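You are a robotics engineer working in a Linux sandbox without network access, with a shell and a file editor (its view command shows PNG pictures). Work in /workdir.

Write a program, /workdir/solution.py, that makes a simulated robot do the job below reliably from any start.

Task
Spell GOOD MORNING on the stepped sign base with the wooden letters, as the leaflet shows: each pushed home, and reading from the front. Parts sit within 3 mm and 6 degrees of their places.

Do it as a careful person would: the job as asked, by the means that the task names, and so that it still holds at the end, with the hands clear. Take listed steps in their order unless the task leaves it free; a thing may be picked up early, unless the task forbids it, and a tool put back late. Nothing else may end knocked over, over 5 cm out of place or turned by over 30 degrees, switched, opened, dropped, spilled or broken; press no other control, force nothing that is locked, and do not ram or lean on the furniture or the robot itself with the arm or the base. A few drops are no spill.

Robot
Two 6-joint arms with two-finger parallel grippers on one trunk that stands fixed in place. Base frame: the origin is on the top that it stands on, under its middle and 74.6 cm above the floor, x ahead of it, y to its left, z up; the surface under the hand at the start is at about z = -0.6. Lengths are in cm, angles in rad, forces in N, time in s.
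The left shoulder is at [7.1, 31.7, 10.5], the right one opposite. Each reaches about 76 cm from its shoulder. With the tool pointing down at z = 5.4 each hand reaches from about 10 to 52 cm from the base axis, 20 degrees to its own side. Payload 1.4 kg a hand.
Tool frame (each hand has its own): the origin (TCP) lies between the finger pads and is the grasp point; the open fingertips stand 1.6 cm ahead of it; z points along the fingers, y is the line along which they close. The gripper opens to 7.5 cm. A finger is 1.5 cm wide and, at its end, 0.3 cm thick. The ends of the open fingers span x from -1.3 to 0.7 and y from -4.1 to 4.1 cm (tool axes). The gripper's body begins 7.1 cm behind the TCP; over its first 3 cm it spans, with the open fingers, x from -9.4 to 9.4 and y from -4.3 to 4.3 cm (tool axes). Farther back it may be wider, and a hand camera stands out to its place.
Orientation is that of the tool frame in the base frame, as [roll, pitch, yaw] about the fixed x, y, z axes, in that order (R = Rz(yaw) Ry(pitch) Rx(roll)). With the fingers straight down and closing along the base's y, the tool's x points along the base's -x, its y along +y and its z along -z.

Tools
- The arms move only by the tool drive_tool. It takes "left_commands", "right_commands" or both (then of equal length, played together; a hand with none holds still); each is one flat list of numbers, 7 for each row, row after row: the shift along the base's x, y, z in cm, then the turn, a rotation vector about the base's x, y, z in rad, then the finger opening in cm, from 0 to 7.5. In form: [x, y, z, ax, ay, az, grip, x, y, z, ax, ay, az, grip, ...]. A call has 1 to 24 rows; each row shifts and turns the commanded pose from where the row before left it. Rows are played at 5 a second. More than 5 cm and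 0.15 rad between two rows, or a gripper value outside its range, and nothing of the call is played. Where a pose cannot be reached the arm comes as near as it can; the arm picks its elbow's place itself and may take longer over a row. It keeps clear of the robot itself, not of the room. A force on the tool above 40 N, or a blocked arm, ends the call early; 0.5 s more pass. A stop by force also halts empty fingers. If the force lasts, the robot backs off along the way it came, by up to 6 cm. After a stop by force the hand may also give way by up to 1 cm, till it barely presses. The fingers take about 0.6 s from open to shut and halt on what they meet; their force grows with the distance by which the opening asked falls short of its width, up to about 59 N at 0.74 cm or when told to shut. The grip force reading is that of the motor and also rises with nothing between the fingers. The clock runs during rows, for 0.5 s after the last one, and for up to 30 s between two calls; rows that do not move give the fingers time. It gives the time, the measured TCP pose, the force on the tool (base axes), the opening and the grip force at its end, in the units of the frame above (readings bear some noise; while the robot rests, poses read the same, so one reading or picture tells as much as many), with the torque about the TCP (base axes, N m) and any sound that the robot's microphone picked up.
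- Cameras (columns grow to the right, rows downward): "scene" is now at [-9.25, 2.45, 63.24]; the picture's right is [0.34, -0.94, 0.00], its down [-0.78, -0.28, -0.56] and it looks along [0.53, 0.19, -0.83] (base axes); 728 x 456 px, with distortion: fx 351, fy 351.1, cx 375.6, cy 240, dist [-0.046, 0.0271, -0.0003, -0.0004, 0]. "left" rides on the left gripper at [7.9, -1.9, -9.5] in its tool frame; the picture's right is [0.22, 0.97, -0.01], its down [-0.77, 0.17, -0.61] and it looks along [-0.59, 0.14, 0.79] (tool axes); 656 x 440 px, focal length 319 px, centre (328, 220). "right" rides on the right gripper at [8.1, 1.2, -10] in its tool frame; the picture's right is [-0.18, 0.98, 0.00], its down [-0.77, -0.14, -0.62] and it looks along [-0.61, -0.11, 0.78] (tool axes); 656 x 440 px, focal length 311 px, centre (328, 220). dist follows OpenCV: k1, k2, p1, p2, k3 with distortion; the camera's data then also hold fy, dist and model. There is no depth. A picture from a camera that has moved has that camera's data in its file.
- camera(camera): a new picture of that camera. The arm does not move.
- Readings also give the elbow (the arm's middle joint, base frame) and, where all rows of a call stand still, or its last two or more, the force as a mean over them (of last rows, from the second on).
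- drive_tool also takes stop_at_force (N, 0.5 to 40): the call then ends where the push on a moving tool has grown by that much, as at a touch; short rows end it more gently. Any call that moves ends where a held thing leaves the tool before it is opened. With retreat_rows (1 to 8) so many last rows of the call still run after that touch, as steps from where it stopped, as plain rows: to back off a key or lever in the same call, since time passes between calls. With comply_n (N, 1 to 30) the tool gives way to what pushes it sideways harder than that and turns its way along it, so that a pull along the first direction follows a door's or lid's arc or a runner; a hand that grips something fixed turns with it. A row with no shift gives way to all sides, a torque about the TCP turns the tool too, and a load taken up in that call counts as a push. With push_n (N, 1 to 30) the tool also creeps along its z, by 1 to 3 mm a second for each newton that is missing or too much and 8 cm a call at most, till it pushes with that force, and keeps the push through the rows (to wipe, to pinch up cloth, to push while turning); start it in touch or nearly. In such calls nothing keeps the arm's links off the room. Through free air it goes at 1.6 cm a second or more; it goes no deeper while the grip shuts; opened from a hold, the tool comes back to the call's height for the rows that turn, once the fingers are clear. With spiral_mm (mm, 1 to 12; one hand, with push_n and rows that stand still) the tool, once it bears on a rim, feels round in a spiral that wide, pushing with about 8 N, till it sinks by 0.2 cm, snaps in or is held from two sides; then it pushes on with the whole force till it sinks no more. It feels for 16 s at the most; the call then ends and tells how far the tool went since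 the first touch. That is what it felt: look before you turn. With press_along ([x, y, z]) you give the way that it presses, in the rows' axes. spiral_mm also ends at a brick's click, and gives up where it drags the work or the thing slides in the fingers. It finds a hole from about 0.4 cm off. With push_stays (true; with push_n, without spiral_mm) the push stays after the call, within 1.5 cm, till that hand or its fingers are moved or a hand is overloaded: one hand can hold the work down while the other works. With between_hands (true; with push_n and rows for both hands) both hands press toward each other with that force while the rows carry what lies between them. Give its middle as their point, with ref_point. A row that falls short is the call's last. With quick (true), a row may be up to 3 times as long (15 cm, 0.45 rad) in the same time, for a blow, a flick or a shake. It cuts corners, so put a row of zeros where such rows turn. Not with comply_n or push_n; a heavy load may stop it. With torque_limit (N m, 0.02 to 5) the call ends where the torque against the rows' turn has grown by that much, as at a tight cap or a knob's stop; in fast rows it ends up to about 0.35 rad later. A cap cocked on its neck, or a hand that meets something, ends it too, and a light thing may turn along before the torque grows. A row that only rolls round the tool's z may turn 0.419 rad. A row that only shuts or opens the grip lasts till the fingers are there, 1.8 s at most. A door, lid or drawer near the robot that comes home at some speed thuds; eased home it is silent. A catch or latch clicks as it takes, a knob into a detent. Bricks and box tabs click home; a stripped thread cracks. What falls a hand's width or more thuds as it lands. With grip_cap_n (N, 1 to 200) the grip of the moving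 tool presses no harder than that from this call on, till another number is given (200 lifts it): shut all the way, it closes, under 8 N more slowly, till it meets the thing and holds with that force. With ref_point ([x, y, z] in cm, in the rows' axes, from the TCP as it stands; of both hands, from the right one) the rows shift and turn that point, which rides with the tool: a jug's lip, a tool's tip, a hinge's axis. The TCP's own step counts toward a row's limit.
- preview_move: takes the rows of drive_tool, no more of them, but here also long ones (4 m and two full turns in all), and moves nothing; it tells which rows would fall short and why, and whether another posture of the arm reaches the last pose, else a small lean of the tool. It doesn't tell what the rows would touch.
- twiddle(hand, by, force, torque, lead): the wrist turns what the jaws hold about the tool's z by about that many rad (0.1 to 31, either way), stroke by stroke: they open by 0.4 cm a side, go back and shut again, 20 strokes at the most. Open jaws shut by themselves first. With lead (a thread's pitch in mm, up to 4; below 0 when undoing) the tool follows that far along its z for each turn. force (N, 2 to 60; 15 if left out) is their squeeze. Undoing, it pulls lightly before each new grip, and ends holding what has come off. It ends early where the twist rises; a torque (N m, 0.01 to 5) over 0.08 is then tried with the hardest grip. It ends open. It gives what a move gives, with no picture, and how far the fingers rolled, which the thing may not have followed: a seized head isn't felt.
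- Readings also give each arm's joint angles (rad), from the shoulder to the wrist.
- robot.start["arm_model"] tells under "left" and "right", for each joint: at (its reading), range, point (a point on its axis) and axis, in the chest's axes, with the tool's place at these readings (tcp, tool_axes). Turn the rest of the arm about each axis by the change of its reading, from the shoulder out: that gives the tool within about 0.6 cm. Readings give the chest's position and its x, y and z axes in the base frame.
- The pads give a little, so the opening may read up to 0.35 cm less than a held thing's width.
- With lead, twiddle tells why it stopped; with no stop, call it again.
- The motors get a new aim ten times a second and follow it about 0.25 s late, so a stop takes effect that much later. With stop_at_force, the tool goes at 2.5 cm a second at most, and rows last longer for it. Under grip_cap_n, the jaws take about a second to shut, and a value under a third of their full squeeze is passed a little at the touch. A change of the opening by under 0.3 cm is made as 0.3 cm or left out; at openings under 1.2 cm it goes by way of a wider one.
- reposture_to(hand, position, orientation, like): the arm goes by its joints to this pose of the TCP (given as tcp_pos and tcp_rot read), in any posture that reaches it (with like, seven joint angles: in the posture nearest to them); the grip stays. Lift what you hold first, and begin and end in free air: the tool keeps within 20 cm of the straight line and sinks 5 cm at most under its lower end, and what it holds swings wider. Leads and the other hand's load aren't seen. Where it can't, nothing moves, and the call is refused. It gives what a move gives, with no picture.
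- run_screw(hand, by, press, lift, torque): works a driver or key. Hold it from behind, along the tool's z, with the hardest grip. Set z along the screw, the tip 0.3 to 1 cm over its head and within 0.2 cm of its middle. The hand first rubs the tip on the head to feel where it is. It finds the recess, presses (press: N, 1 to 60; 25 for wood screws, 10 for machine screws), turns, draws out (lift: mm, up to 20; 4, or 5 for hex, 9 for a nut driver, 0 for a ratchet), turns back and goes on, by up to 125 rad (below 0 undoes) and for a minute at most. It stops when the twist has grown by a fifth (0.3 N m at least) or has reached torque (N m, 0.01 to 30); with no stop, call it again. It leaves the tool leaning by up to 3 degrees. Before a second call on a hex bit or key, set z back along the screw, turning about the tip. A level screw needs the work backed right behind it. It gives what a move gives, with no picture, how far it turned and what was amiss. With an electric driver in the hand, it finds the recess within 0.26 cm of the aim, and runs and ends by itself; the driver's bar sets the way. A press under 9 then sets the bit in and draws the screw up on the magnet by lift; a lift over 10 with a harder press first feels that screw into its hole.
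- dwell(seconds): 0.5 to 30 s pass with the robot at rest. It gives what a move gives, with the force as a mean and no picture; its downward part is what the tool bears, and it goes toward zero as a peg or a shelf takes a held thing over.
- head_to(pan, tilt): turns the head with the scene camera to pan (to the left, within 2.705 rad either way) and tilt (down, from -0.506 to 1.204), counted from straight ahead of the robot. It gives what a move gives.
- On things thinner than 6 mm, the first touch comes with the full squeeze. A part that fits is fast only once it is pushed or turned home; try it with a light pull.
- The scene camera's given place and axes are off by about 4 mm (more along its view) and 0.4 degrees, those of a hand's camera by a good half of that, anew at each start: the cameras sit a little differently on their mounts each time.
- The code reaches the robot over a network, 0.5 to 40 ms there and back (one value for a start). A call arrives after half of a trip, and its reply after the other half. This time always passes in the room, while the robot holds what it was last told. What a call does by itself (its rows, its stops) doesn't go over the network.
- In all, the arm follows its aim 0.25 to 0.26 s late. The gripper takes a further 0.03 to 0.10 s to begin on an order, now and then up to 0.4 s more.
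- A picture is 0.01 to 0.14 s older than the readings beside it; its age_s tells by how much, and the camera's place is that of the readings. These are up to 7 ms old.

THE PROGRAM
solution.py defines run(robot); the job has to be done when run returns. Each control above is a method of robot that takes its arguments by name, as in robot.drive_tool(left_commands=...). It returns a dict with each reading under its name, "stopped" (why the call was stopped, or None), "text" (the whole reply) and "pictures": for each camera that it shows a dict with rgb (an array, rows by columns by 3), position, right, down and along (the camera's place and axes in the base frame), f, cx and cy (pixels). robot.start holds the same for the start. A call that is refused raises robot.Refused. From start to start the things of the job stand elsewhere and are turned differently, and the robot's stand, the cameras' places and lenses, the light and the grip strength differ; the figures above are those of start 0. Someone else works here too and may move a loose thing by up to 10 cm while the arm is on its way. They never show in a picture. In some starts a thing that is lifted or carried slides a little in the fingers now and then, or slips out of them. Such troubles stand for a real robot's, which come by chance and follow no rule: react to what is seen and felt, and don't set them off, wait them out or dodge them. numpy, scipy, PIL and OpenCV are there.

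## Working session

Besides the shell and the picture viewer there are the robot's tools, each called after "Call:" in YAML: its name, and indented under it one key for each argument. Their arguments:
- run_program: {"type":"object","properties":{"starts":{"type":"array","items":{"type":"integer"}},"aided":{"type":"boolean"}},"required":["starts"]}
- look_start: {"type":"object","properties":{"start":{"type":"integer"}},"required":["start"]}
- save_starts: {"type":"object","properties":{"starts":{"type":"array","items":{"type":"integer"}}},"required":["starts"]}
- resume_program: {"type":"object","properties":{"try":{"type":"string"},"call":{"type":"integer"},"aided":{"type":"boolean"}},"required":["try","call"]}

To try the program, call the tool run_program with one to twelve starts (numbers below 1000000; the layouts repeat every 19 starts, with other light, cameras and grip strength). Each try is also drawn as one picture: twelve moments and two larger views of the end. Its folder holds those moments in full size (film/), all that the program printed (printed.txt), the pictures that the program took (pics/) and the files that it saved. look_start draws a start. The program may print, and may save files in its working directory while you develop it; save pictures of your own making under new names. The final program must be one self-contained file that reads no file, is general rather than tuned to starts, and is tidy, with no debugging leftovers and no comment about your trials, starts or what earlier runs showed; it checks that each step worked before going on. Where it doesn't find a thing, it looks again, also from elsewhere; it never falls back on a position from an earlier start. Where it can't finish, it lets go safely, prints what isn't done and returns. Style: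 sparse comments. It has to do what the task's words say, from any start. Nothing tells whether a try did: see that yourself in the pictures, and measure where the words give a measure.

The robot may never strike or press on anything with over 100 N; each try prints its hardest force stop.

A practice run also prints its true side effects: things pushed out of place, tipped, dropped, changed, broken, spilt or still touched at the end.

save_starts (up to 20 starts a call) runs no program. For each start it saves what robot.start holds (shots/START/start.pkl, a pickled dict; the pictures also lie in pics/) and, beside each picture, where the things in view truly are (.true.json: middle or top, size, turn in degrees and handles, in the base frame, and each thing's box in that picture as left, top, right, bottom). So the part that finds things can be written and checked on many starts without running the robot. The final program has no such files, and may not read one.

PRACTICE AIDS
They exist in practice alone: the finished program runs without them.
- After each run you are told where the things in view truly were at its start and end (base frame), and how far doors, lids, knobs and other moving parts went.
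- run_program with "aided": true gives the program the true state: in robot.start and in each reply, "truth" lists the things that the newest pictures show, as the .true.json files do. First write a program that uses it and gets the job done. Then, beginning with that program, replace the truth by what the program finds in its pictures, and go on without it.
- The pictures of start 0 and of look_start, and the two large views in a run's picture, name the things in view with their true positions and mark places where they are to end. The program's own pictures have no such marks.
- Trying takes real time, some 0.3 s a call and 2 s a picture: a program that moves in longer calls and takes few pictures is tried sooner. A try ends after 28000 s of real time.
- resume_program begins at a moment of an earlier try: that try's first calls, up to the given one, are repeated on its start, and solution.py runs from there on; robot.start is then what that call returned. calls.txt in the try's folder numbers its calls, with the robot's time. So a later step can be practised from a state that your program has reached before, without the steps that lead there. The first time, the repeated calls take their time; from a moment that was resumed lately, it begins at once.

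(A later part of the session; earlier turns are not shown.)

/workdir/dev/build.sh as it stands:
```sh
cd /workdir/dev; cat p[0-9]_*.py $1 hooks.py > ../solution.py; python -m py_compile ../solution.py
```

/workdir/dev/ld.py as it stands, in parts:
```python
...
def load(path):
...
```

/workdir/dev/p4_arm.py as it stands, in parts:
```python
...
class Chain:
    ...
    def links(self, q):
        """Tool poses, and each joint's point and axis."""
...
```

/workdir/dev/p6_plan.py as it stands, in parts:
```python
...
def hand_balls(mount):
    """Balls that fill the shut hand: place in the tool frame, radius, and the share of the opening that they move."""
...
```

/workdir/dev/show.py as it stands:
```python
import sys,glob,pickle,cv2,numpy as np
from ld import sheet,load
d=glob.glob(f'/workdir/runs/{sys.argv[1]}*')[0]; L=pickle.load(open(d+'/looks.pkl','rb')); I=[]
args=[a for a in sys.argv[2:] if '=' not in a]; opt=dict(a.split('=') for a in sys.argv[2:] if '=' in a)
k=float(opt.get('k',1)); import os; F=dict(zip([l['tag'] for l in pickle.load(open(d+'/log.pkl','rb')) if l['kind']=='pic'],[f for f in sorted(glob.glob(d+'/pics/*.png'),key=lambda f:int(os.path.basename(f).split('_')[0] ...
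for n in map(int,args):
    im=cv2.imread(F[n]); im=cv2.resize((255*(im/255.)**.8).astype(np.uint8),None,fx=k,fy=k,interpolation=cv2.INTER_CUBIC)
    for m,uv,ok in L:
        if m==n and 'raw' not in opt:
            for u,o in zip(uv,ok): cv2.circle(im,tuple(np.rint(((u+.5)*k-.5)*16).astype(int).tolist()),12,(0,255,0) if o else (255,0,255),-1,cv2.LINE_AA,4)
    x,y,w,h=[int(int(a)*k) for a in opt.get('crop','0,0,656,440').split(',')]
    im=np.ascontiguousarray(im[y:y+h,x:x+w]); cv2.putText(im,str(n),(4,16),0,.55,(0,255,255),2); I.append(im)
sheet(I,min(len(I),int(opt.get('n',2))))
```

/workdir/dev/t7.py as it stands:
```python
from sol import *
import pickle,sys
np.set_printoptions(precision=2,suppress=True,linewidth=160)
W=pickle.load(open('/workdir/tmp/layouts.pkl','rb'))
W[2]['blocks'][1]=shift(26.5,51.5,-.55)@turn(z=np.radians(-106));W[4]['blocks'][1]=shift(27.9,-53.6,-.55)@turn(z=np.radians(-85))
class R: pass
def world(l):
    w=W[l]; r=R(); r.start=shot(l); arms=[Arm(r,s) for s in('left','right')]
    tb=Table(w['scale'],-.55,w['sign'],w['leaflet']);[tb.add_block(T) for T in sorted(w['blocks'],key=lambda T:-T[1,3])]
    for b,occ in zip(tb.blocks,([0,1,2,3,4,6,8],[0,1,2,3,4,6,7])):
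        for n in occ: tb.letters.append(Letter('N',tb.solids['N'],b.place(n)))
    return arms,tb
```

View /workdir/tmp/a.png

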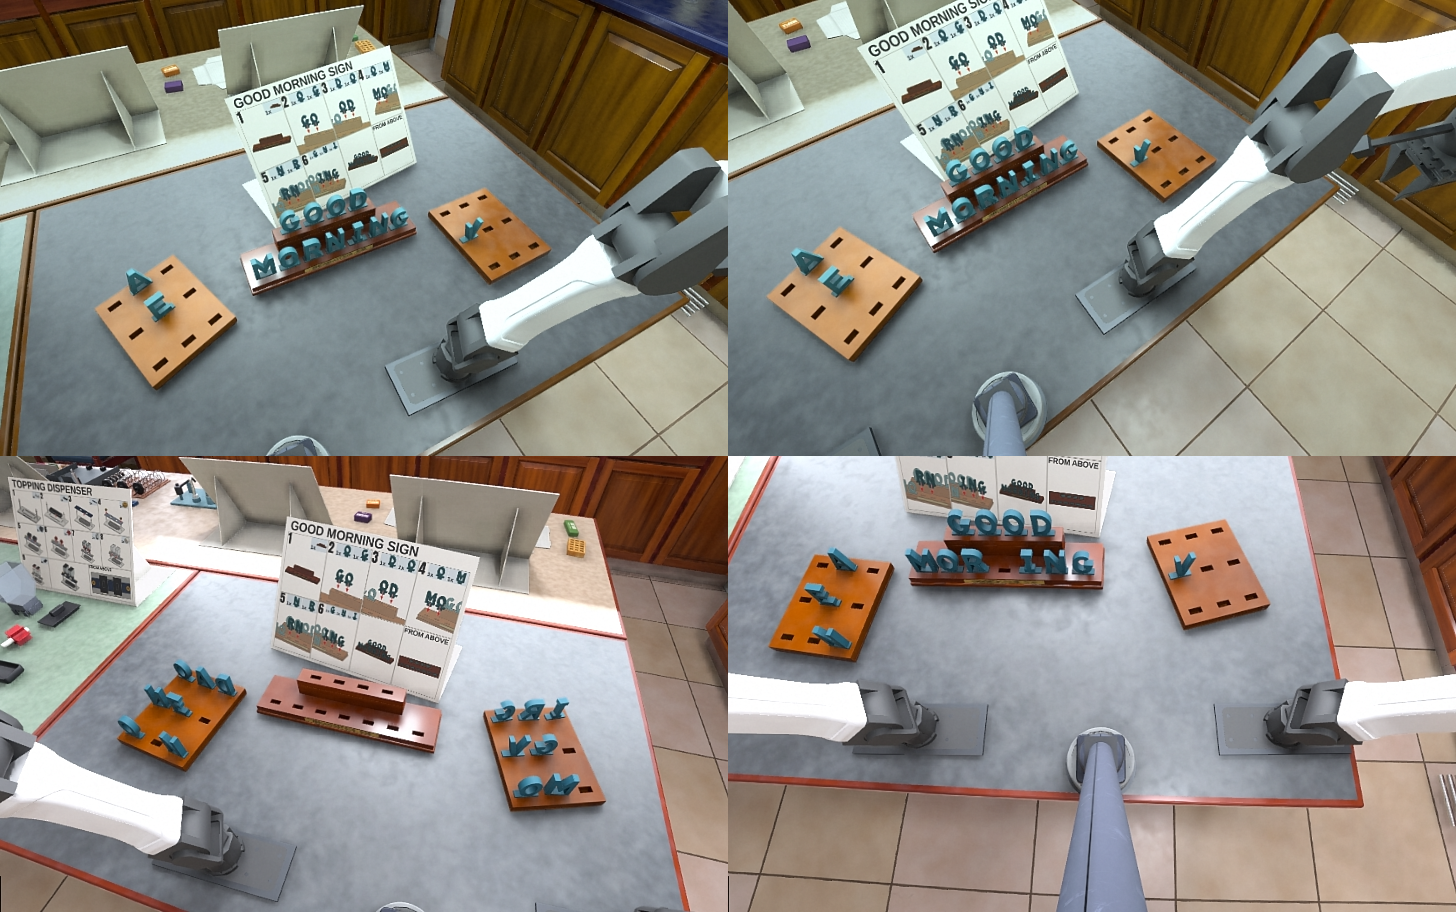

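```bash
cd /workdir/dev && sh build.sh; python show.py 012_start45 22 24 28 48 crop=230,20,160,300 k=2 n=4; python - <<'E'
from sol import *
import re,collections
np.set_printoptions(precision=2,suppress=True,linewidth=200)
O=pickle.load(open('/workdir/runs/013_start0/prev.pkl','rb'))
print(collections.Counter(re.sub(r'-?[\d.]+','#',t)[:150] for _,_,t in O).most_common(5))
bad=np.array(['body' in t for _,_,t in O]);Q=np.array([o[0] for o in O])
for i in np.argsort(Q[:,2]+Q[:,3])[::-1]:
    if bad[i] and Q[i,2]+Q[i,3]<3.6: print(Q[i],O[i][1][:3,3])
print(bad.sum())
E
```

```text
[('every row is in reach', 375), ("right hand would fall short: row # (row #: the arm would meet the robot's body; short by # cm and # rad; no clear posture reaches the last pose from h", 52), ('right hand would fall short: row #, #, #, # (row #: joint # at its end (# is at the shoulder); short by # cm and # rad; another posture of the arm rea', 18), ('right hand would fall short: row #, #, #, # (row #: joint # at its end (# is at the shoulder); short by # cm and # rad; no clear posture reaches the l', 16), ("right hand would fall short: row #, # (row #: the arm would meet the robot's body; short by # cm and # rad; no clear posture reaches the last pose fro", 7)]
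[-0.75 -0.56  2.61  0.96  1.55 -0.19] [ 14.08 -37.96   2.38]
[ 1.51 -0.43  2.36  1.2   1.57 -0.17] [  7.39 -17.9    7.48]
[-0.28 -0.77  2.56  0.99  1.63  0.15] [ 18.88 -34.01   6.14]
[1.01 0.05 2.46 1.09 1.3  0.5 ] [  5.53 -18.72   1.81]
[-1.69 -0.1   2.35  1.17  1.48  0.3 ] [  7.38 -41.84   4.23]
[ 1.93  0.27  2.22  1.28  1.79 -0.29] [  6.49 -17.46   3.74]
[-1.28 -0.69  2.47  1.01  1.42 -0.4 ] [ 11.1  -43.92   7.51]
[ 2.08 -0.08  2.08  1.39  1.83 -0.78] [  4.55 -12.55  10.85]
[-0.26 -0.4   2.47  0.98  1.57 -0.03] [ 19.5  -33.68   4.15]
[-0.72 -0.8   2.54  0.89  1.16 -0.62] [ 21.34 -37.81   8.24]
[ 1.96 -0.01  2.13  1.3   1.89 -0.84] [  7.33 -11.15   8.77]
[ 1.76 -0.33  2.5   0.88  1.46 -0.88] [  4.46 -13.48   2.22]
[ 1.92  0.07  1.94  1.43  1.81 -0.67] [  6.02 -10.34  10.97]
[ 1.76 -0.29  2.36  0.99  1.45 -1.  ] [  4.35 -11.76   4.79]
[ 1.29 -0.67  2.54  0.81  1.42 -0.3 ] [  9.72 -12.64   6.24]
[-1.27 -0.85  2.8   0.52  1.53 -0.05] [ 12.04 -47.61   2.82]
[ 2.02  0.04  2.35  0.96  1.89 -0.97] [  6.38 -10.85   1.94]
[ 1.17 -0.69  2.58  0.7   1.33 -0.38] [ 11.34 -11.21   6.24]
[ 2.2   0.21  1.93  1.35  1.81 -0.57] [ -0.76 -10.11   7.71]
[ 1.77 -0.17  2.16  1.11  1.5  -1.07] [ 4.51 -8.81  7.65]
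[1.43 0.19 1.97 1.31 1.11 0.92] [-1.53 -7.17  8.97]
[1.25 0.03 2.34 0.93 0.92 1.31] [-0.39 -6.67  5.67]
[ 1.01 -0.5   2.66  0.6   1.42 -0.37] [ 14.91 -14.09   1.24]
[ 1.68 -0.01  2.47  0.78  2.09 -1.37] [15.94 -9.85  2.13]
[ 1.46 -0.08  2.19  1.03  2.08  1.57] [12.79 -6.6   5.25]
[ 1.8  -0.18  2.03  1.19  1.56 -0.07] [ 1.57 -9.88 11.  ]
[ 1.87  0.27  1.89  1.3   1.87 -0.72] [ 6.76 -6.3   7.07]
[ 1.62  0.35  1.99  1.21  1.58 -0.01] [  5.17 -10.68   2.21]
[ 1.76 -0.32  2.29  0.89  2.07  1.02] [ 6.28 -6.37  8.09]
[ 1.95 -0.44  2.29  0.83  1.72  0.28] [-1.39 -8.25 10.14]
[1.61 0.02 2.18 0.92 2.16 1.52] [10.49 -3.43  3.75]
[ 1.73  0.25  1.7   1.35  1.76 -0.85] [ 8.1  -2.44 10.16]
[ 1.72  0.5   1.65  1.17  1.74 -0.73] [7.22 1.41 2.82]
[1.54 0.34 1.83 0.96 1.59 0.97] [3.66 2.41 2.52]
[1.46 0.46 1.58 1.15 1.52 0.86] [5.67 4.63 4.89]
[1.55 0.29 1.57 1.13 1.76 0.9 ] [6.33 5.63 9.85]
[ 1.76  0.61  1.39  1.29  2.1  -1.28] [10.61  9.34  8.24]
[1.66 0.46 1.55 1.04 1.58 0.08] [2.65 6.2  4.87]
[1.6  0.33 1.82 0.76 1.67 0.38] [4.83 5.78 2.6 ]
[1.49 0.42 1.41 1.17 1.75 0.9 ] [8.78 8.7  9.56]
[1.56 0.41 1.38 1.19 1.77 0.89] [ 6.4   8.78 10.73]
[1.46 0.83 1.14 1.3  1.3  1.13] [ 2.38 12.39  2.43]
[ 1.73  0.65  1.33  1.05  1.5  -0.61] [ 0.64 11.5   2.71]
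[1.61 0.55 1.19 1.19 1.79 0.78] [ 4.82 13.02 10.42]
85Traceback (most recent call last):
  File "/workdir/dev/show.py", line 7, in <module>
    im=cv2.imread(F[n]); im=cv2.resize((255*(im/255.)**.8).astype(np.uint8),None,fx=k,fy=k,interpolation=cv2.INTER_CUBIC)
                  ~^^^
KeyError: 22
```

View /workdir/tmp/a.png

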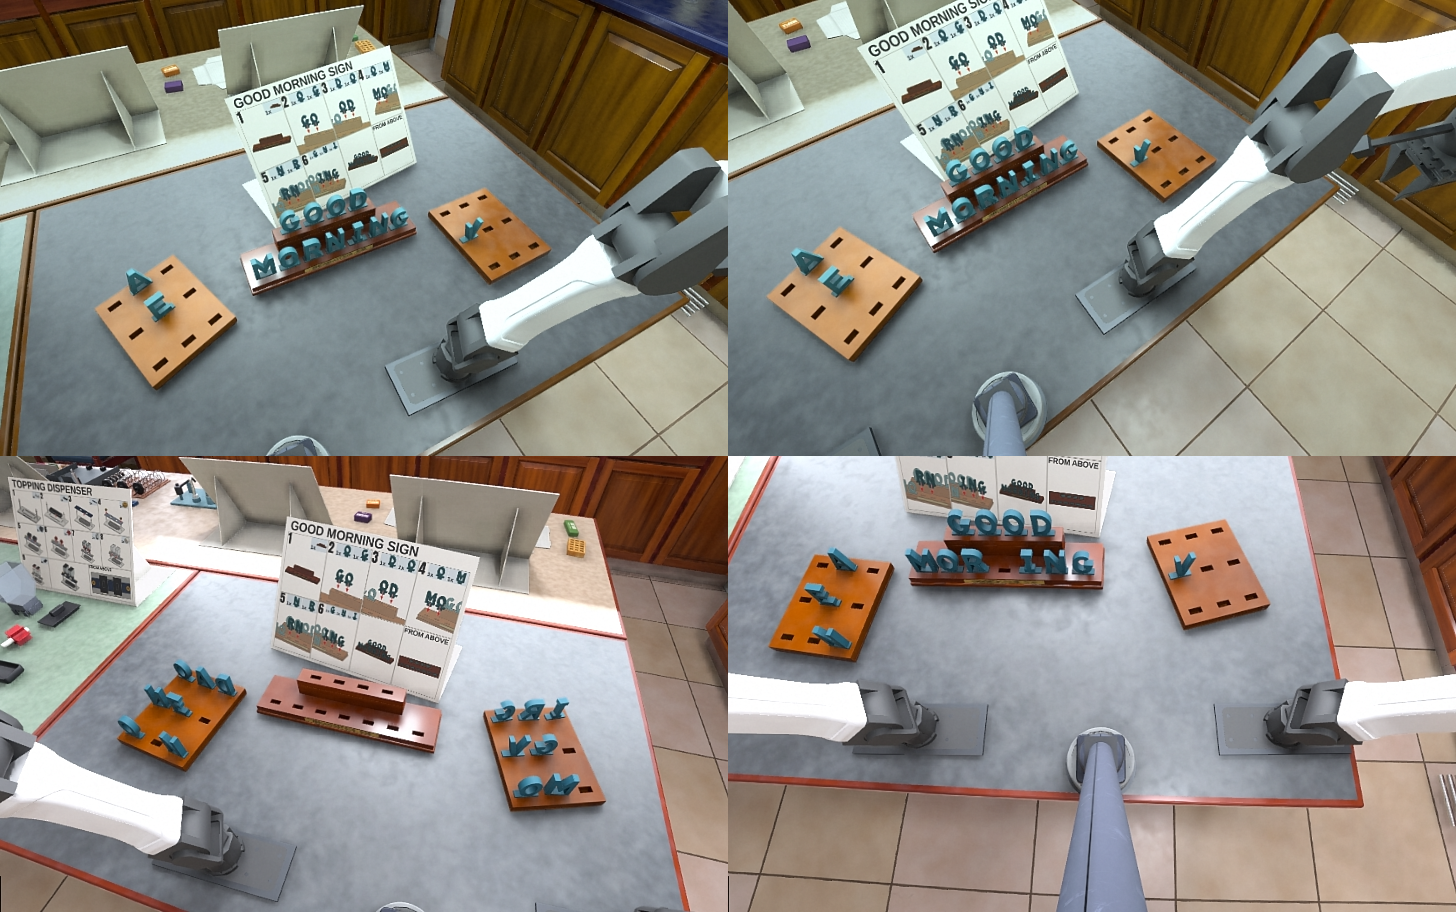

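```bash
cd /workdir/dev && sed -i 's/^for n in map(int,args):/for n in [min(F,key=lambda k:abs(k-int(a))) for a in args]:/' show.py && rm ../tmp/a.png; python show.py 012_start45 22 24 28 48 crop=230,20,160,300 k=2 n=4; python - <<'E'
from t7 import *
O=[o for o in pickle.load(open('/workdir/runs/013_start0/prev.pkl','rb')) if 'joint' not in o[2]]
bad=np.array(['body' in t for _,_,t in O]+[True]);Q=np.array([o[0] for o in O]+[[0.27,-0.67,2.38,1.03,1.37,-0.49]])
arms,tb=world(0);a=arms[1];tools,J,_=a.chain.links(Q);B=hand_balls(a.mount)
P=(B[:,:3]+3.4*B[:,4:]*(0,1,0))@tools[:,:3,:3].transpose(0,2,1)+tools[:,None,:3,3]
print(a.chain.points[:3])
def seg(a,b):
    a=np.broadcast_to(a,(len(Q),3))[:,None];b=np.broadcast_to(b,(len(Q),3))[:,None]
    t=np.clip(((P-a)*(b-a)).sum(-1)/((b-a)**2).sum(-1),0,1)[...,None];return (np.linalg.norm(P-a-t*(b-a),axis=-1)-B[:,3]).min(1)
b0=a.chain.points[0]*(1,1,0)
D=np.c_[seg(b0,b0+(0,0,10)),seg(J[:,1],J[:,2]),seg((0,0,0.),(0,0,60.))]
best=[]
for r in itertools.product(np.arange(3,12,.5),np.arange(3,10,.5),np.arange(3,10,.5)):
    p=(D<r).any(1); best.append((4*(bad&~p).sum()+(p&~bad).sum(),(bad&~p).sum(),(p&~bad).sum(),np.array(r)))
best.sort(key=lambda b:b[0]);print(*best[:3],bad.sum(),len(bad),D[-1])
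p=(D<best[0][3]).any(1)
for i in np.where(bad&~p)[0]: print(D[i],tools[i,:3,3],Q[i])
E
```

```text
[[  6.02 -30.     6.4 ]
 [  8.02 -29.98  10.49]
 [ 19.89 -29.91  34.07]]
(np.int64(90), np.int64(3), np.int64(78), array([8.5, 3. , 6. ])) (np.int64(90), np.int64(3), np.int64(78), array([8.5, 3.5, 6. ])) (np.int64(91), np.int64(3), np.int64(79), array([8.5, 4. , 6. ])) 86 461 [ 5.63  3.88 27.16]
[ 9.06  7.49 14.24] [  5.54 -18.72   1.81] [1.01 0.05 2.46 1.09 1.3  0.5 ]
[ 9.39  7.46 11.4 ] [  7.45 -16.05   5.47] [ 2.32 -0.06  2.47  1.19  2.06 -0.77]
[38.27 21.66  9.57] [ 2.38 12.39  2.43] [1.46 0.83 1.14 1.3  1.3  1.13]
```

View /workdir/tmp/a.png

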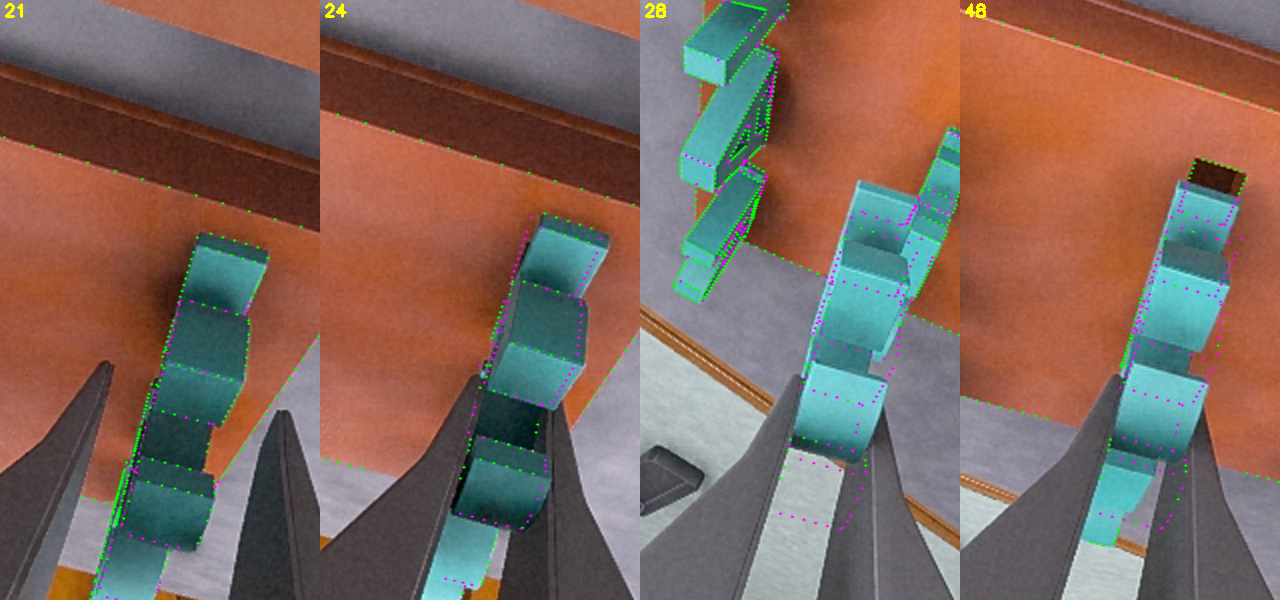

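```bash
cd /workdir/dev && python - <<'E'
from t7 import *
O=[o for o in pickle.load(open('/workdir/runs/013_start0/prev.pkl','rb')) if 'joint' not in o[2]]
bad=np.array(['body' in t for _,_,t in O]+[True]);Q=np.array([o[0] for o in O]+[[0.27,-0.67,2.38,1.03,1.37,-0.49]])
arms,tb=world(0);a=arms[1];tools,J,_=a.chain.links(Q)
b0=a.chain.points[0]*(1,1,0)
for extra in ([],[(8.3,y,z,2.2,0) for y in(-2.1,2.1) for z in(-8.6,)]):
  B=np.vstack([hand_balls(a.mount)]+extra)
  P=(B[:,:3]+3.4*B[:,4:]*(0,1,0))@tools[:,:3,:3].transpose(0,2,1)+tools[:,None,:3,3]
  def seg(a,b):
    a=np.broadcast_to(a,(len(Q),3))[:,None];b=np.broadcast_to(b,(len(Q),3))[:,None]
    t=np.clip(((P-a)*(b-a)).sum(-1)/((b-a)**2).sum(-1),0,1)[...,None];return (np.linalg.norm(P-a-t*(b-a),axis=-1)-B[:,3])
  def bx(lo,hi): return (np.linalg.norm(np.maximum(np.maximum(np.array(lo)-P,P-hi),0),axis=-1)-B[:,3]).min(1)
  S=seg(b0,b0+(0,0,10))
  D=np.c_[S.min(1),seg(J[:,1],J[:,2]).min(1),seg((0,0,0.),(0,0,60.)).min(1),bx((2.4,-33,0),(9.6,-13.5,2))]
  best=[]
  for r in itertools.product(np.arange(3,9,.5),np.arange(2,8,.5),np.arange(3,8,.5),np.arange(0,6,.5)):
    p=(D<r).any(1); best.append((3*(bad&~p).sum()+(p&~bad).sum(),int((bad&~p).sum()),int((p&~bad).sum()),np.array(r)))
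  best.sort(key=lambda b:b[0]);print(*[b[1:] for b in best[:4]],D[-1])
  p=(D<best[0][3]).any(1)
  for i in np.where(bad&~p)[0][:12]: print(D[i],tools[i,:3,3],B[S[i].argmin()])
E
```

```text
(11, 36, array([7. , 2. , 3. , 2.5])) (8, 46, array([7. , 2. , 4.5, 2.5])) (5, 55, array([7. , 2. , 5. , 2.5])) (11, 37, array([7. , 2.5, 3. , 2.5])) [ 5.63  3.88 27.16 11.09]
[15.36 11.62  5.99  7.15] [  4.55 -12.55  10.85] [0.3  0.15 1.45 0.15 0.5 ]
[16.3  12.65  3.44  5.1 ] [  7.34 -11.15   8.77] [ 0.3  0.9 -4.8  0.9  0.5]
[ 8.4   5.07 36.24  7.35] [  7.38 -41.84   4.23] [  8.63   1.38 -10.58   2.9    0.  ]
[ 7.03  4.99 31.67  5.8 ] [ 13.46 -37.41   7.67] [ 0.3 -0.9 -4.8  0.9 -0.5]
[ 8.02  6.11 35.95  6.16] [  9.7  -39.8    7.46] [ 0.3  0.9 -4.8  0.9  0.5]
[17.98 10.95  4.82  5.4 ] [ -0.76 -10.11   7.71] [  8.63   1.38 -10.58   2.9    0.  ]
[17.17 15.2   3.87  7.47] [ 6.29 -6.37  8.1 ] [  8.63   1.38 -10.58   2.9    0.  ]
[34.9  21.82  4.86 20.64] [10.61  9.34  8.24] [-0.2  2.9 -8.6  2.2  0. ]
[35.05 21.99  4.11 22.88] [ 4.82 13.02 10.42] [  8.63   1.38 -10.58   2.9    0.  ]
[38.27 21.66  9.57 23.26] [ 2.38 12.39  2.43] [-0.2 -2.9 -8.6  2.2  0. ]
[30.58 21.42  4.5  16.79] [ 0.64 11.5   2.71] [  8.63   1.38 -10.58   2.9    0.  ]
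(9, 52, array([7. , 2. , 3. , 2.5])) (6, 61, array([7. , 2. , 4.5, 2.5])) (11, 47, array([7. , 2. , 3. , 1.5])) (10, 50, array([7., 2., 3., 2.])) [ 5.31  3.57 27.16 10.23]
[15.36 11.47  5.99  7.15] [  4.55 -12.55  10.85] [0.3  0.15 1.45 0.15 0.5 ]
[16.3  12.65  3.44  5.1 ] [  7.34 -11.15   8.77] [ 0.3  0.9 -4.8  0.9  0.5]
[ 7.03  4.99 29.73  5.8 ] [ 13.46 -37.41   7.67] [ 0.3 -0.9 -4.8  0.9 -0.5]
[ 8.02  5.93 35.91  6.16] [  9.7  -39.8    7.46] [ 0.3  0.9 -4.8  0.9  0.5]
[16.97 10.95  4.82  5.4 ] [ -0.76 -10.11   7.71] [ 8.3  2.1 -8.6  2.2  0. ]
[14.48 12.55  3.87  7.47] [ 6.29 -6.37  8.1 ] [ 8.3 -2.1 -8.6  2.2  0. ]
[34.9  21.82  4.86 20.64] [10.61  9.34  8.24] [-0.2  2.9 -8.6  2.2  0. ]
[37.49 21.66  6.78 23.04] [ 2.38 12.39  2.43] [ 8.3 -2.1 -8.6  2.2  0. ]
[30.58 21.42  4.35 16.51] [ 0.64 11.5   2.71] [  8.63   1.38 -10.58   2.9    0.  ]
```

```bash
cd /workdir/dev && wc -l p*.py hooks.py && cat p1_geom.py p4_arm.py
```

```text
   83 p1_geom.py
  135 p2_shapes.py
  240 p3_vision.py
  234 p4_arm.py
  167 p5_survey.py
  264 p6_plan.py
  327 p7_job.py
   43 hooks.py
 1493 total
"""Spells GOOD MORNING on the stepped sign base.

Lengths are in cm. A letter's frame lies in the middle of the underside of its foot, a slot's in the middle of its
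mouth: x along the reading direction, y to the back, z up. A letter is home when the two frames coincide.
"""
import itertools
from collections import namedtuple

import cv2
import numpy as np
from scipy.optimize import linear_sum_assignment
from scipy.sparse.csgraph import dijkstra
from scipy.spatial import ConvexHull
from scipy.spatial.transform import Rotation


# ---------------------------------------------------------------- poses

def rot(v):
    return cv2.Rodrigues(np.asarray(v, float))[0]


def rotvec(R):
    return Rotation.from_matrix(R).as_rotvec()


def pose(R=np.eye(3), p=(0, 0, 0)):
    T = np.eye(4)
    T[:3, :3], T[:3, 3] = R, p
    return T


def shift(x=0.0, y=0.0, z=0.0):
    return pose(p=(x, y, z))


def turn(x=0.0, y=0.0, z=0.0):
    return pose(rot((x, y, z)))


def step(v):
    return pose(rot(v[3:]), v[:3])


def unstep(T):
    return np.r_[T[:3, 3], rotvec(T[:3, :3])]


def inv(T):
    return pose(T[:3, :3].T, -T[:3, :3].T @ T[:3, 3])


def nudged(poses, steps):
    """The poses, each shifted along and turned about the base's axes."""
    poses = np.array(poses).reshape(-1, 4, 4)
    poses[:, :3, :3] = Rotation.from_rotvec(steps[:, 3:]).as_matrix() @ poses[:, :3, :3]
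    poses[:, :3, 3] += steps[:, :3]
    return poses


def lack(T, goal):
    """The shift and turn, in the base's axes, that bring a pose to another."""
    return np.r_[goal[:3, 3] - T[:3, 3], rotvec(goal[:3, :3] @ T[:3, :3].T)]


def apply(T, points):
    return np.asarray(points, float) @ T[:3, :3].T + T[:3, 3]


def unit(v):
    return v / np.maximum(np.linalg.norm(v, axis=-1, keepdims=True), 1e-9)


def apart(A, B):
    """Distance and angle between two poses."""
    d = unstep(inv(A) @ B)
    return np.linalg.norm(d[:3]), np.linalg.norm(d[3:])


def yaw_of(T):
    return np.arctan2(T[1, 0], T[0, 0])


# ---------------------------------------------------------------- arms

JOINTS = [0, 1, 3, 4, 5, 6]
FOLDED = np.array([0.0, -0.15, 1.6, 1.35, np.pi / 2, 0.0])
PARKED = np.array([-2.0, 0.45, 0.95, 1.45, np.pi / 2, 0.0])


class Trouble(Exception):
    """A step did not work out."""


class Changed(Trouble):
    """Things are no longer as they were seen."""


def spin(axis, angles):
    K = np.cross(np.eye(3), axis)
    return np.eye(3) + np.sin(angles)[:, None, None] * K + (1 - np.cos(angles))[:, None, None] * (K @ K)


def angle_about(axis, a, b):
    return np.arctan2(np.cross(a, b) @ axis, (a * b).sum(-1) - (a @ axis) * (b @ axis))


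class Chain:
    """Kinematics of one arm, for many postures at once."""

    def __init__(self, start, side):
        model = start['arm_model'][side]
        chest = pose(np.array(start['chest axes'], float).T, start['chest position'])
        self.at, self.range = np.array(model['at'])[JOINTS], np.array(model['range'])[JOINTS] + (0.05, -0.05)
        self.points = apply(chest, np.array(model['point'])[JOINTS])
        self.axes = unit(np.array(model['axis'])[JOINTS] @ chest[:3, :3].T)
        self.tool = chest @ pose(Rotation.from_matrix(np.array(model['tool_axes']).T).as_matrix(), model['tcp'])
        self.wrist = self.points[5] + self.axes[5] * ((self.points[4] - self.points[5]) @ self.axes[5])
        self.straight = self.at[2] - angle_about(self.axes[2], *np.diff(self.points[1:4], axis=0))

    def links(self, q):
        """Tool poses, and each joint's point and axis."""
        q = np.atleast_2d(q)
        R, p = np.tile(np.eye(3), (len(q), 1, 1)), np.zeros((len(q), 3))
        points, axes = [], []
        for point, axis, angles in zip(self.points, self.axes, (q - self.at).T):
            points.append(R @ point + p)
            axes.append(R @ axis)
            R = R @ spin(axis, angles)
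            p = points[-1] - R @ point
        T = np.tile(np.eye(4), (len(q), 1, 1))
        T[:, :3, :3], T[:, :3, 3] = R, p
        return T @ self.tool, np.stack(points, 1), np.stack(axes, 1)

    def forward(self, q):
        return self.links(q)[0][0]

    def inverse(self, T):
        """Postures for tool poses, and the angle each has to spare at its limits (below 0: out of reach)."""
        T = np.reshape(T, (-1, 4, 4)) @ inv(self.tool)
        base, shoulder, elbow, knuckle = self.points[:4]
        up, pitch, _, _, side, roll = self.axes
        wrist = T[:, :3, :3] @ self.wrist + T[:, :3, 3]
        d = np.zeros((len(T), 6))
        d[:, 0] = angle_about(up, self.wrist - base, wrist - base)
        back = spin(up, -d[:, 0])
        R, wrist = back @ T[:, :3, :3], np.einsum('nij,nj->ni', back, wrist - base) + base
        total = angle_about(pitch, roll, R @ roll)
        R = spin(pitch, -total) @ R
        d[:, 4] = angle_about(side, roll, R @ roll)
        d[:, 5] = angle_about(roll, side, spin(side, -d[:, 4]) @ R @ side)
        goal = wrist + spin(pitch, total) @ (knuckle - self.wrist) - shoulder
        upper, fore = elbow - shoulder, knuckle - elbow
        cosine = ((goal ** 2).sum(1) - upper @ upper - fore @ fore) / (2 * np.linalg.norm(upper) * np.linalg.norm(fore))
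        bend = np.arccos(np.clip(cosine, -1, 1))
        d[:, 2] = self.straight + bend - self.at[2]
        d[:, 1] = angle_about(pitch, upper + spin(pitch, d[:, 2]) @ fore, goal)
        d[:, 3] = total - d[:, 1] - d[:, 2]
        middle = self.range.mean(1)
        q = (self.at + d - middle + np.pi) % (2 * np.pi) - np.pi + middle
        spare = np.minimum(q - self.range[:, 0], self.range[:, 1] - q).min(1)
        return q, np.minimum(spare, (bend - 0.4) / 4 - np.maximum(cosine - 1, 0))


class Arm:
    """One arm. It learns from its camera how far the tool truly lies from where the motors read it."""

    SPREAD = np.r_[0.015, 0.015, 0.015, 0.03, 0.03, 0.03, 0.01, 0.01, 0.015, 0.015, [0.4] * 3, [0.007] * 4]
    NOISE = np.r_[[0.15] * 3, [0.007] * 3]

    def __init__(self, robot, side):
        self.robot, self.side, self.chain = robot, side, Chain(robot.start, side)
        self.take(robot.start)
        self.command, self.grip = self.read.copy(), 7.5
        self.lens = View(robot.start['pictures'][side])
        self.mount = inv(self.read) @ self.lens.camera
        self.sights, self.bias, self.rest = [], np.zeros(len(self.SPREAD)), np.zeros(6)
        self.letter = self.grasp = self.hold = None  # the letter in the hand, its grip, its pose in the tool frame

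    def take(self, reply):
        def get(name):
            return np.array(reply[f'{self.side}_{name}'], float)

        self.read = pose(Rotation.from_euler('xyz', get('tcp_rot')).as_matrix(), get('tcp_pos'))
        self.q, self.opening, self.force = get('joint angles')[JOINTS], float(get('opening')), get('wrist_force')

    def error_terms(self, q):
        """How the tool shifts and turns with joint offsets, sag under weight, and an offset of the whole arm."""
        tool, points, axes = self.chain.links(q)
        tcp, weight_at = tool[:, None, :3, 3], (tool @ (-3.5, 0, -10, 1))[:, None, :3]
        joints = np.concatenate([np.cross(axes, tcp - points), axes], 2)
        levers = -np.cross(axes, weight_at - points)[:, 1:5, 2:] / np.c_[[30, 25, 12, 6]]
        whole = np.tile(np.eye(7, 6), (len(tool), 1, 1))
        whole[:, 3:6, :3], whole[:, 6:, :3] = np.cross(np.eye(3), tcp - (30, 0, 0)), tcp - (30, 0, 0)
        return np.concatenate([joints, joints[:, 1:5] * levers, whole], 1).transpose(0, 2, 1)

    def learn(self, tool):
        """Notes that the tool now truly stands at `tool`."""
        error = lack(self.read, tool)
        self.sights.append((self.q, self.error_terms(self.q)[0], error))
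        postures = np.array([q for q, _, _ in self.sights])
        H, g = np.diag(self.SPREAD ** -2), np.zeros(len(self.SPREAD))
        for q, terms, seen in self.sights:
            weight = self.NOISE ** -2 / (np.abs(postures - q).max(1) < 0.3).sum()
            H += terms.T @ (terms * weight[:, None])
            g += terms.T @ (weight * seen)
        self.bias = np.linalg.solve(H, g)
        self.rest = error - self.sights[-1][1] @ self.bias

    def error(self, q):
        fade = np.exp(-np.sum((q - self.sights[-1][0]) ** 2, -1, keepdims=True) / 0.8) if self.sights else 0
        return self.error_terms(q) @ self.bias + fade * self.rest

    def doubt(self):
        """How far the camera may be from where it is expected."""
        moved = min(0.15 + np.abs(self.q - self.sights[-1][0]).max() + 0.1 * abs(self.lag), 0.7) if self.sights else 1.3
        return np.diag([0.7, 0.7, 0.7, 0.035, 0.035, 0.035]) * moved

    @property
    def lag(self):
        """How far the command lies below the tool; the soft joints press with some 5 N for each cm of it."""
        return self.read[2, 3] - self.command[2, 3]

    @property
    def tool(self):
        return nudged(self.read, self.error(self.q))[0]

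    def postures(self, tools):
        """For true tool poses: postures, spare angles, and how far the hand has to lean out for its wrist's limit."""
        reads = tools
        for _ in range(3):
            q = self.chain.inverse(reads)[0]
            reads = nudged(tools, -self.error(q))
        out, lean = np.c_[np.zeros((len(q), 3)), -self.chain.links(q)[2][:, 3]], np.full((len(q), 1), 1 - 0.5 ** 9)
        for less in 0.5 ** np.arange(1, 10):
            q = self.chain.inverse(nudged(reads, out * (lean - less)))[0]
            lean -= less * ((q[:, 3:4] < self.chain.range[3, 1] - 0.025) & (q[:, 2:3] > self.chain.straight + 0.5))
        return *self.chain.inverse(nudged(reads, out * lean)), lean[:, 0]

    def over(self, tool, heights):
        """Postures with the tool raised by these heights, leaving out those that are out of reach."""
        q, spare, _ = self.postures([shift(z=z) @ tool for z in heights])
        return q[spare >= min(spare.max(), -0.01)]

    def play(self, poses):
        """Commands the poses, one a row."""
        for first in range(0, len(poses), 24):
            part = [self.command, *poses[first:first + 24]]
            rows = [float(v) for a, b in zip(part, part[1:]) for v in (*lack(a, b), self.grip)]
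            reply = self.robot.drive_tool(**{f'{self.side}_commands': rows})
            self.take(reply)
            self.command = self.read if reply['stopped'] else part[-1]
            if self.letter and self.opening < self.grasp.width - 0.7:
                raise Changed(f'the {self.part_with().name} has slipped out of the fingers')
            if reply['stopped']:
                raise Trouble(f'the {self.side} arm was stopped: {reply["stopped"]}')

    def nudge(self, change, stride=0.5):
        """Shifts and turns the command. The soft joints keep their lag, so the tool moves by as much."""
        rows = int(max(np.linalg.norm(change[:3]) / stride, np.linalg.norm(change[3:]) / 0.06)) + 1
        self.play(nudged([self.command] * rows, np.outer(np.arange(1, rows + 1) / rows, change)))

    def steer(self, tool, gain=1.0):
        """A small step toward a true tool pose that never leaves the command far from the tool."""
        limit, ahead = np.repeat((1.0, 0.06), 3), lack(self.read, self.command)
        change = gain * lack(self.read, self.chain.forward(self.over(tool, [0])))
        self.nudge(np.clip(ahead + change, -1.2 * limit, 1.2 * limit) - ahead)

    def press(self, lag):
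        self.nudge(np.array([0, 0, self.lag - lag, 0, 0, 0]), 0.4)

    def follow(self, postures):
        """Goes through the postures in straight joint moves, slowly at both ends."""
        ends = np.vstack([self.chain.inverse(self.command)[0], postures])
        fine = np.vstack([np.linspace(a, b, int(np.abs(b - a).max() / 0.004) + 2) for a, b in zip(ends, ends[1:])])
        poses = self.chain.links(fine)[0]
        turns = Rotation.from_matrix(poses[1:, :3, :3] @ poses[:-1, :3, :3].transpose(0, 2, 1)).magnitude()
        way = np.r_[0, np.cumsum(np.maximum(np.linalg.norm(np.diff(poses[:, :3, 3], axis=0), axis=1) / 3.5,
                                            np.maximum(turns, np.abs(np.diff(fine, axis=0)).max(1)) / 0.125))]
        marks = [0.0]
        while marks[-1] < way[-1]:
            marks.append(marks[-1] + min(1.0, 0.3 + 0.2 * marks[-1], 0.25 + 0.2 * (way[-1] - marks[-1])))
        self.play(poses[np.minimum(np.searchsorted(way, marks[1:]), len(way) - 1)])

        self.grip = opening
        self.play([self.command] * 2)

    def part_with(self):
        letter, self.letter, self.grasp, self.hold = self.letter, None, None, None
        return letter

    def view(self):
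        return View(self.robot.camera(camera=self.side)['pictures'][self.side])

    def covers(self, settling=False):
        """What rides with the camera: the fingers and the held letter, which may still be settling between them."""
        items = [Item(finger_cover(self.opening), inv(self.mount), rides=True)]
        if self.letter:
            give = np.array([0.06, 0.08, 0.03, 0.008, 0.008, 0.008]) * settling
            items.append(Item(self.letter.solid, inv(self.mount) @ self.hold, give, inv(self.hold), rides=True))
        return items

    def calibrate(self):
        """Finds the camera's true seat from where it sees the open fingers."""
        view, fits = self.view(), []
        for x, y in itertools.product((0, -0.3, 0.3), repeat=2):
            fingers = Item(finger_edges(self.opening), np.eye(4))
            mount = view.refine([fingers], self.mount @ shift(x, y), np.diag([0.2, 0.2, 0.3, 0.002, 0.002, 0.002]),
                                (10, 8, 6, 4, 3, 2, 2), self.mount)
            fits.append((fingers.match, mount))
        match, mount = max(fits, key=lambda fit: fit[0])
        if match > 0.5:
            self.mount = mount
        return match > 0.5
```

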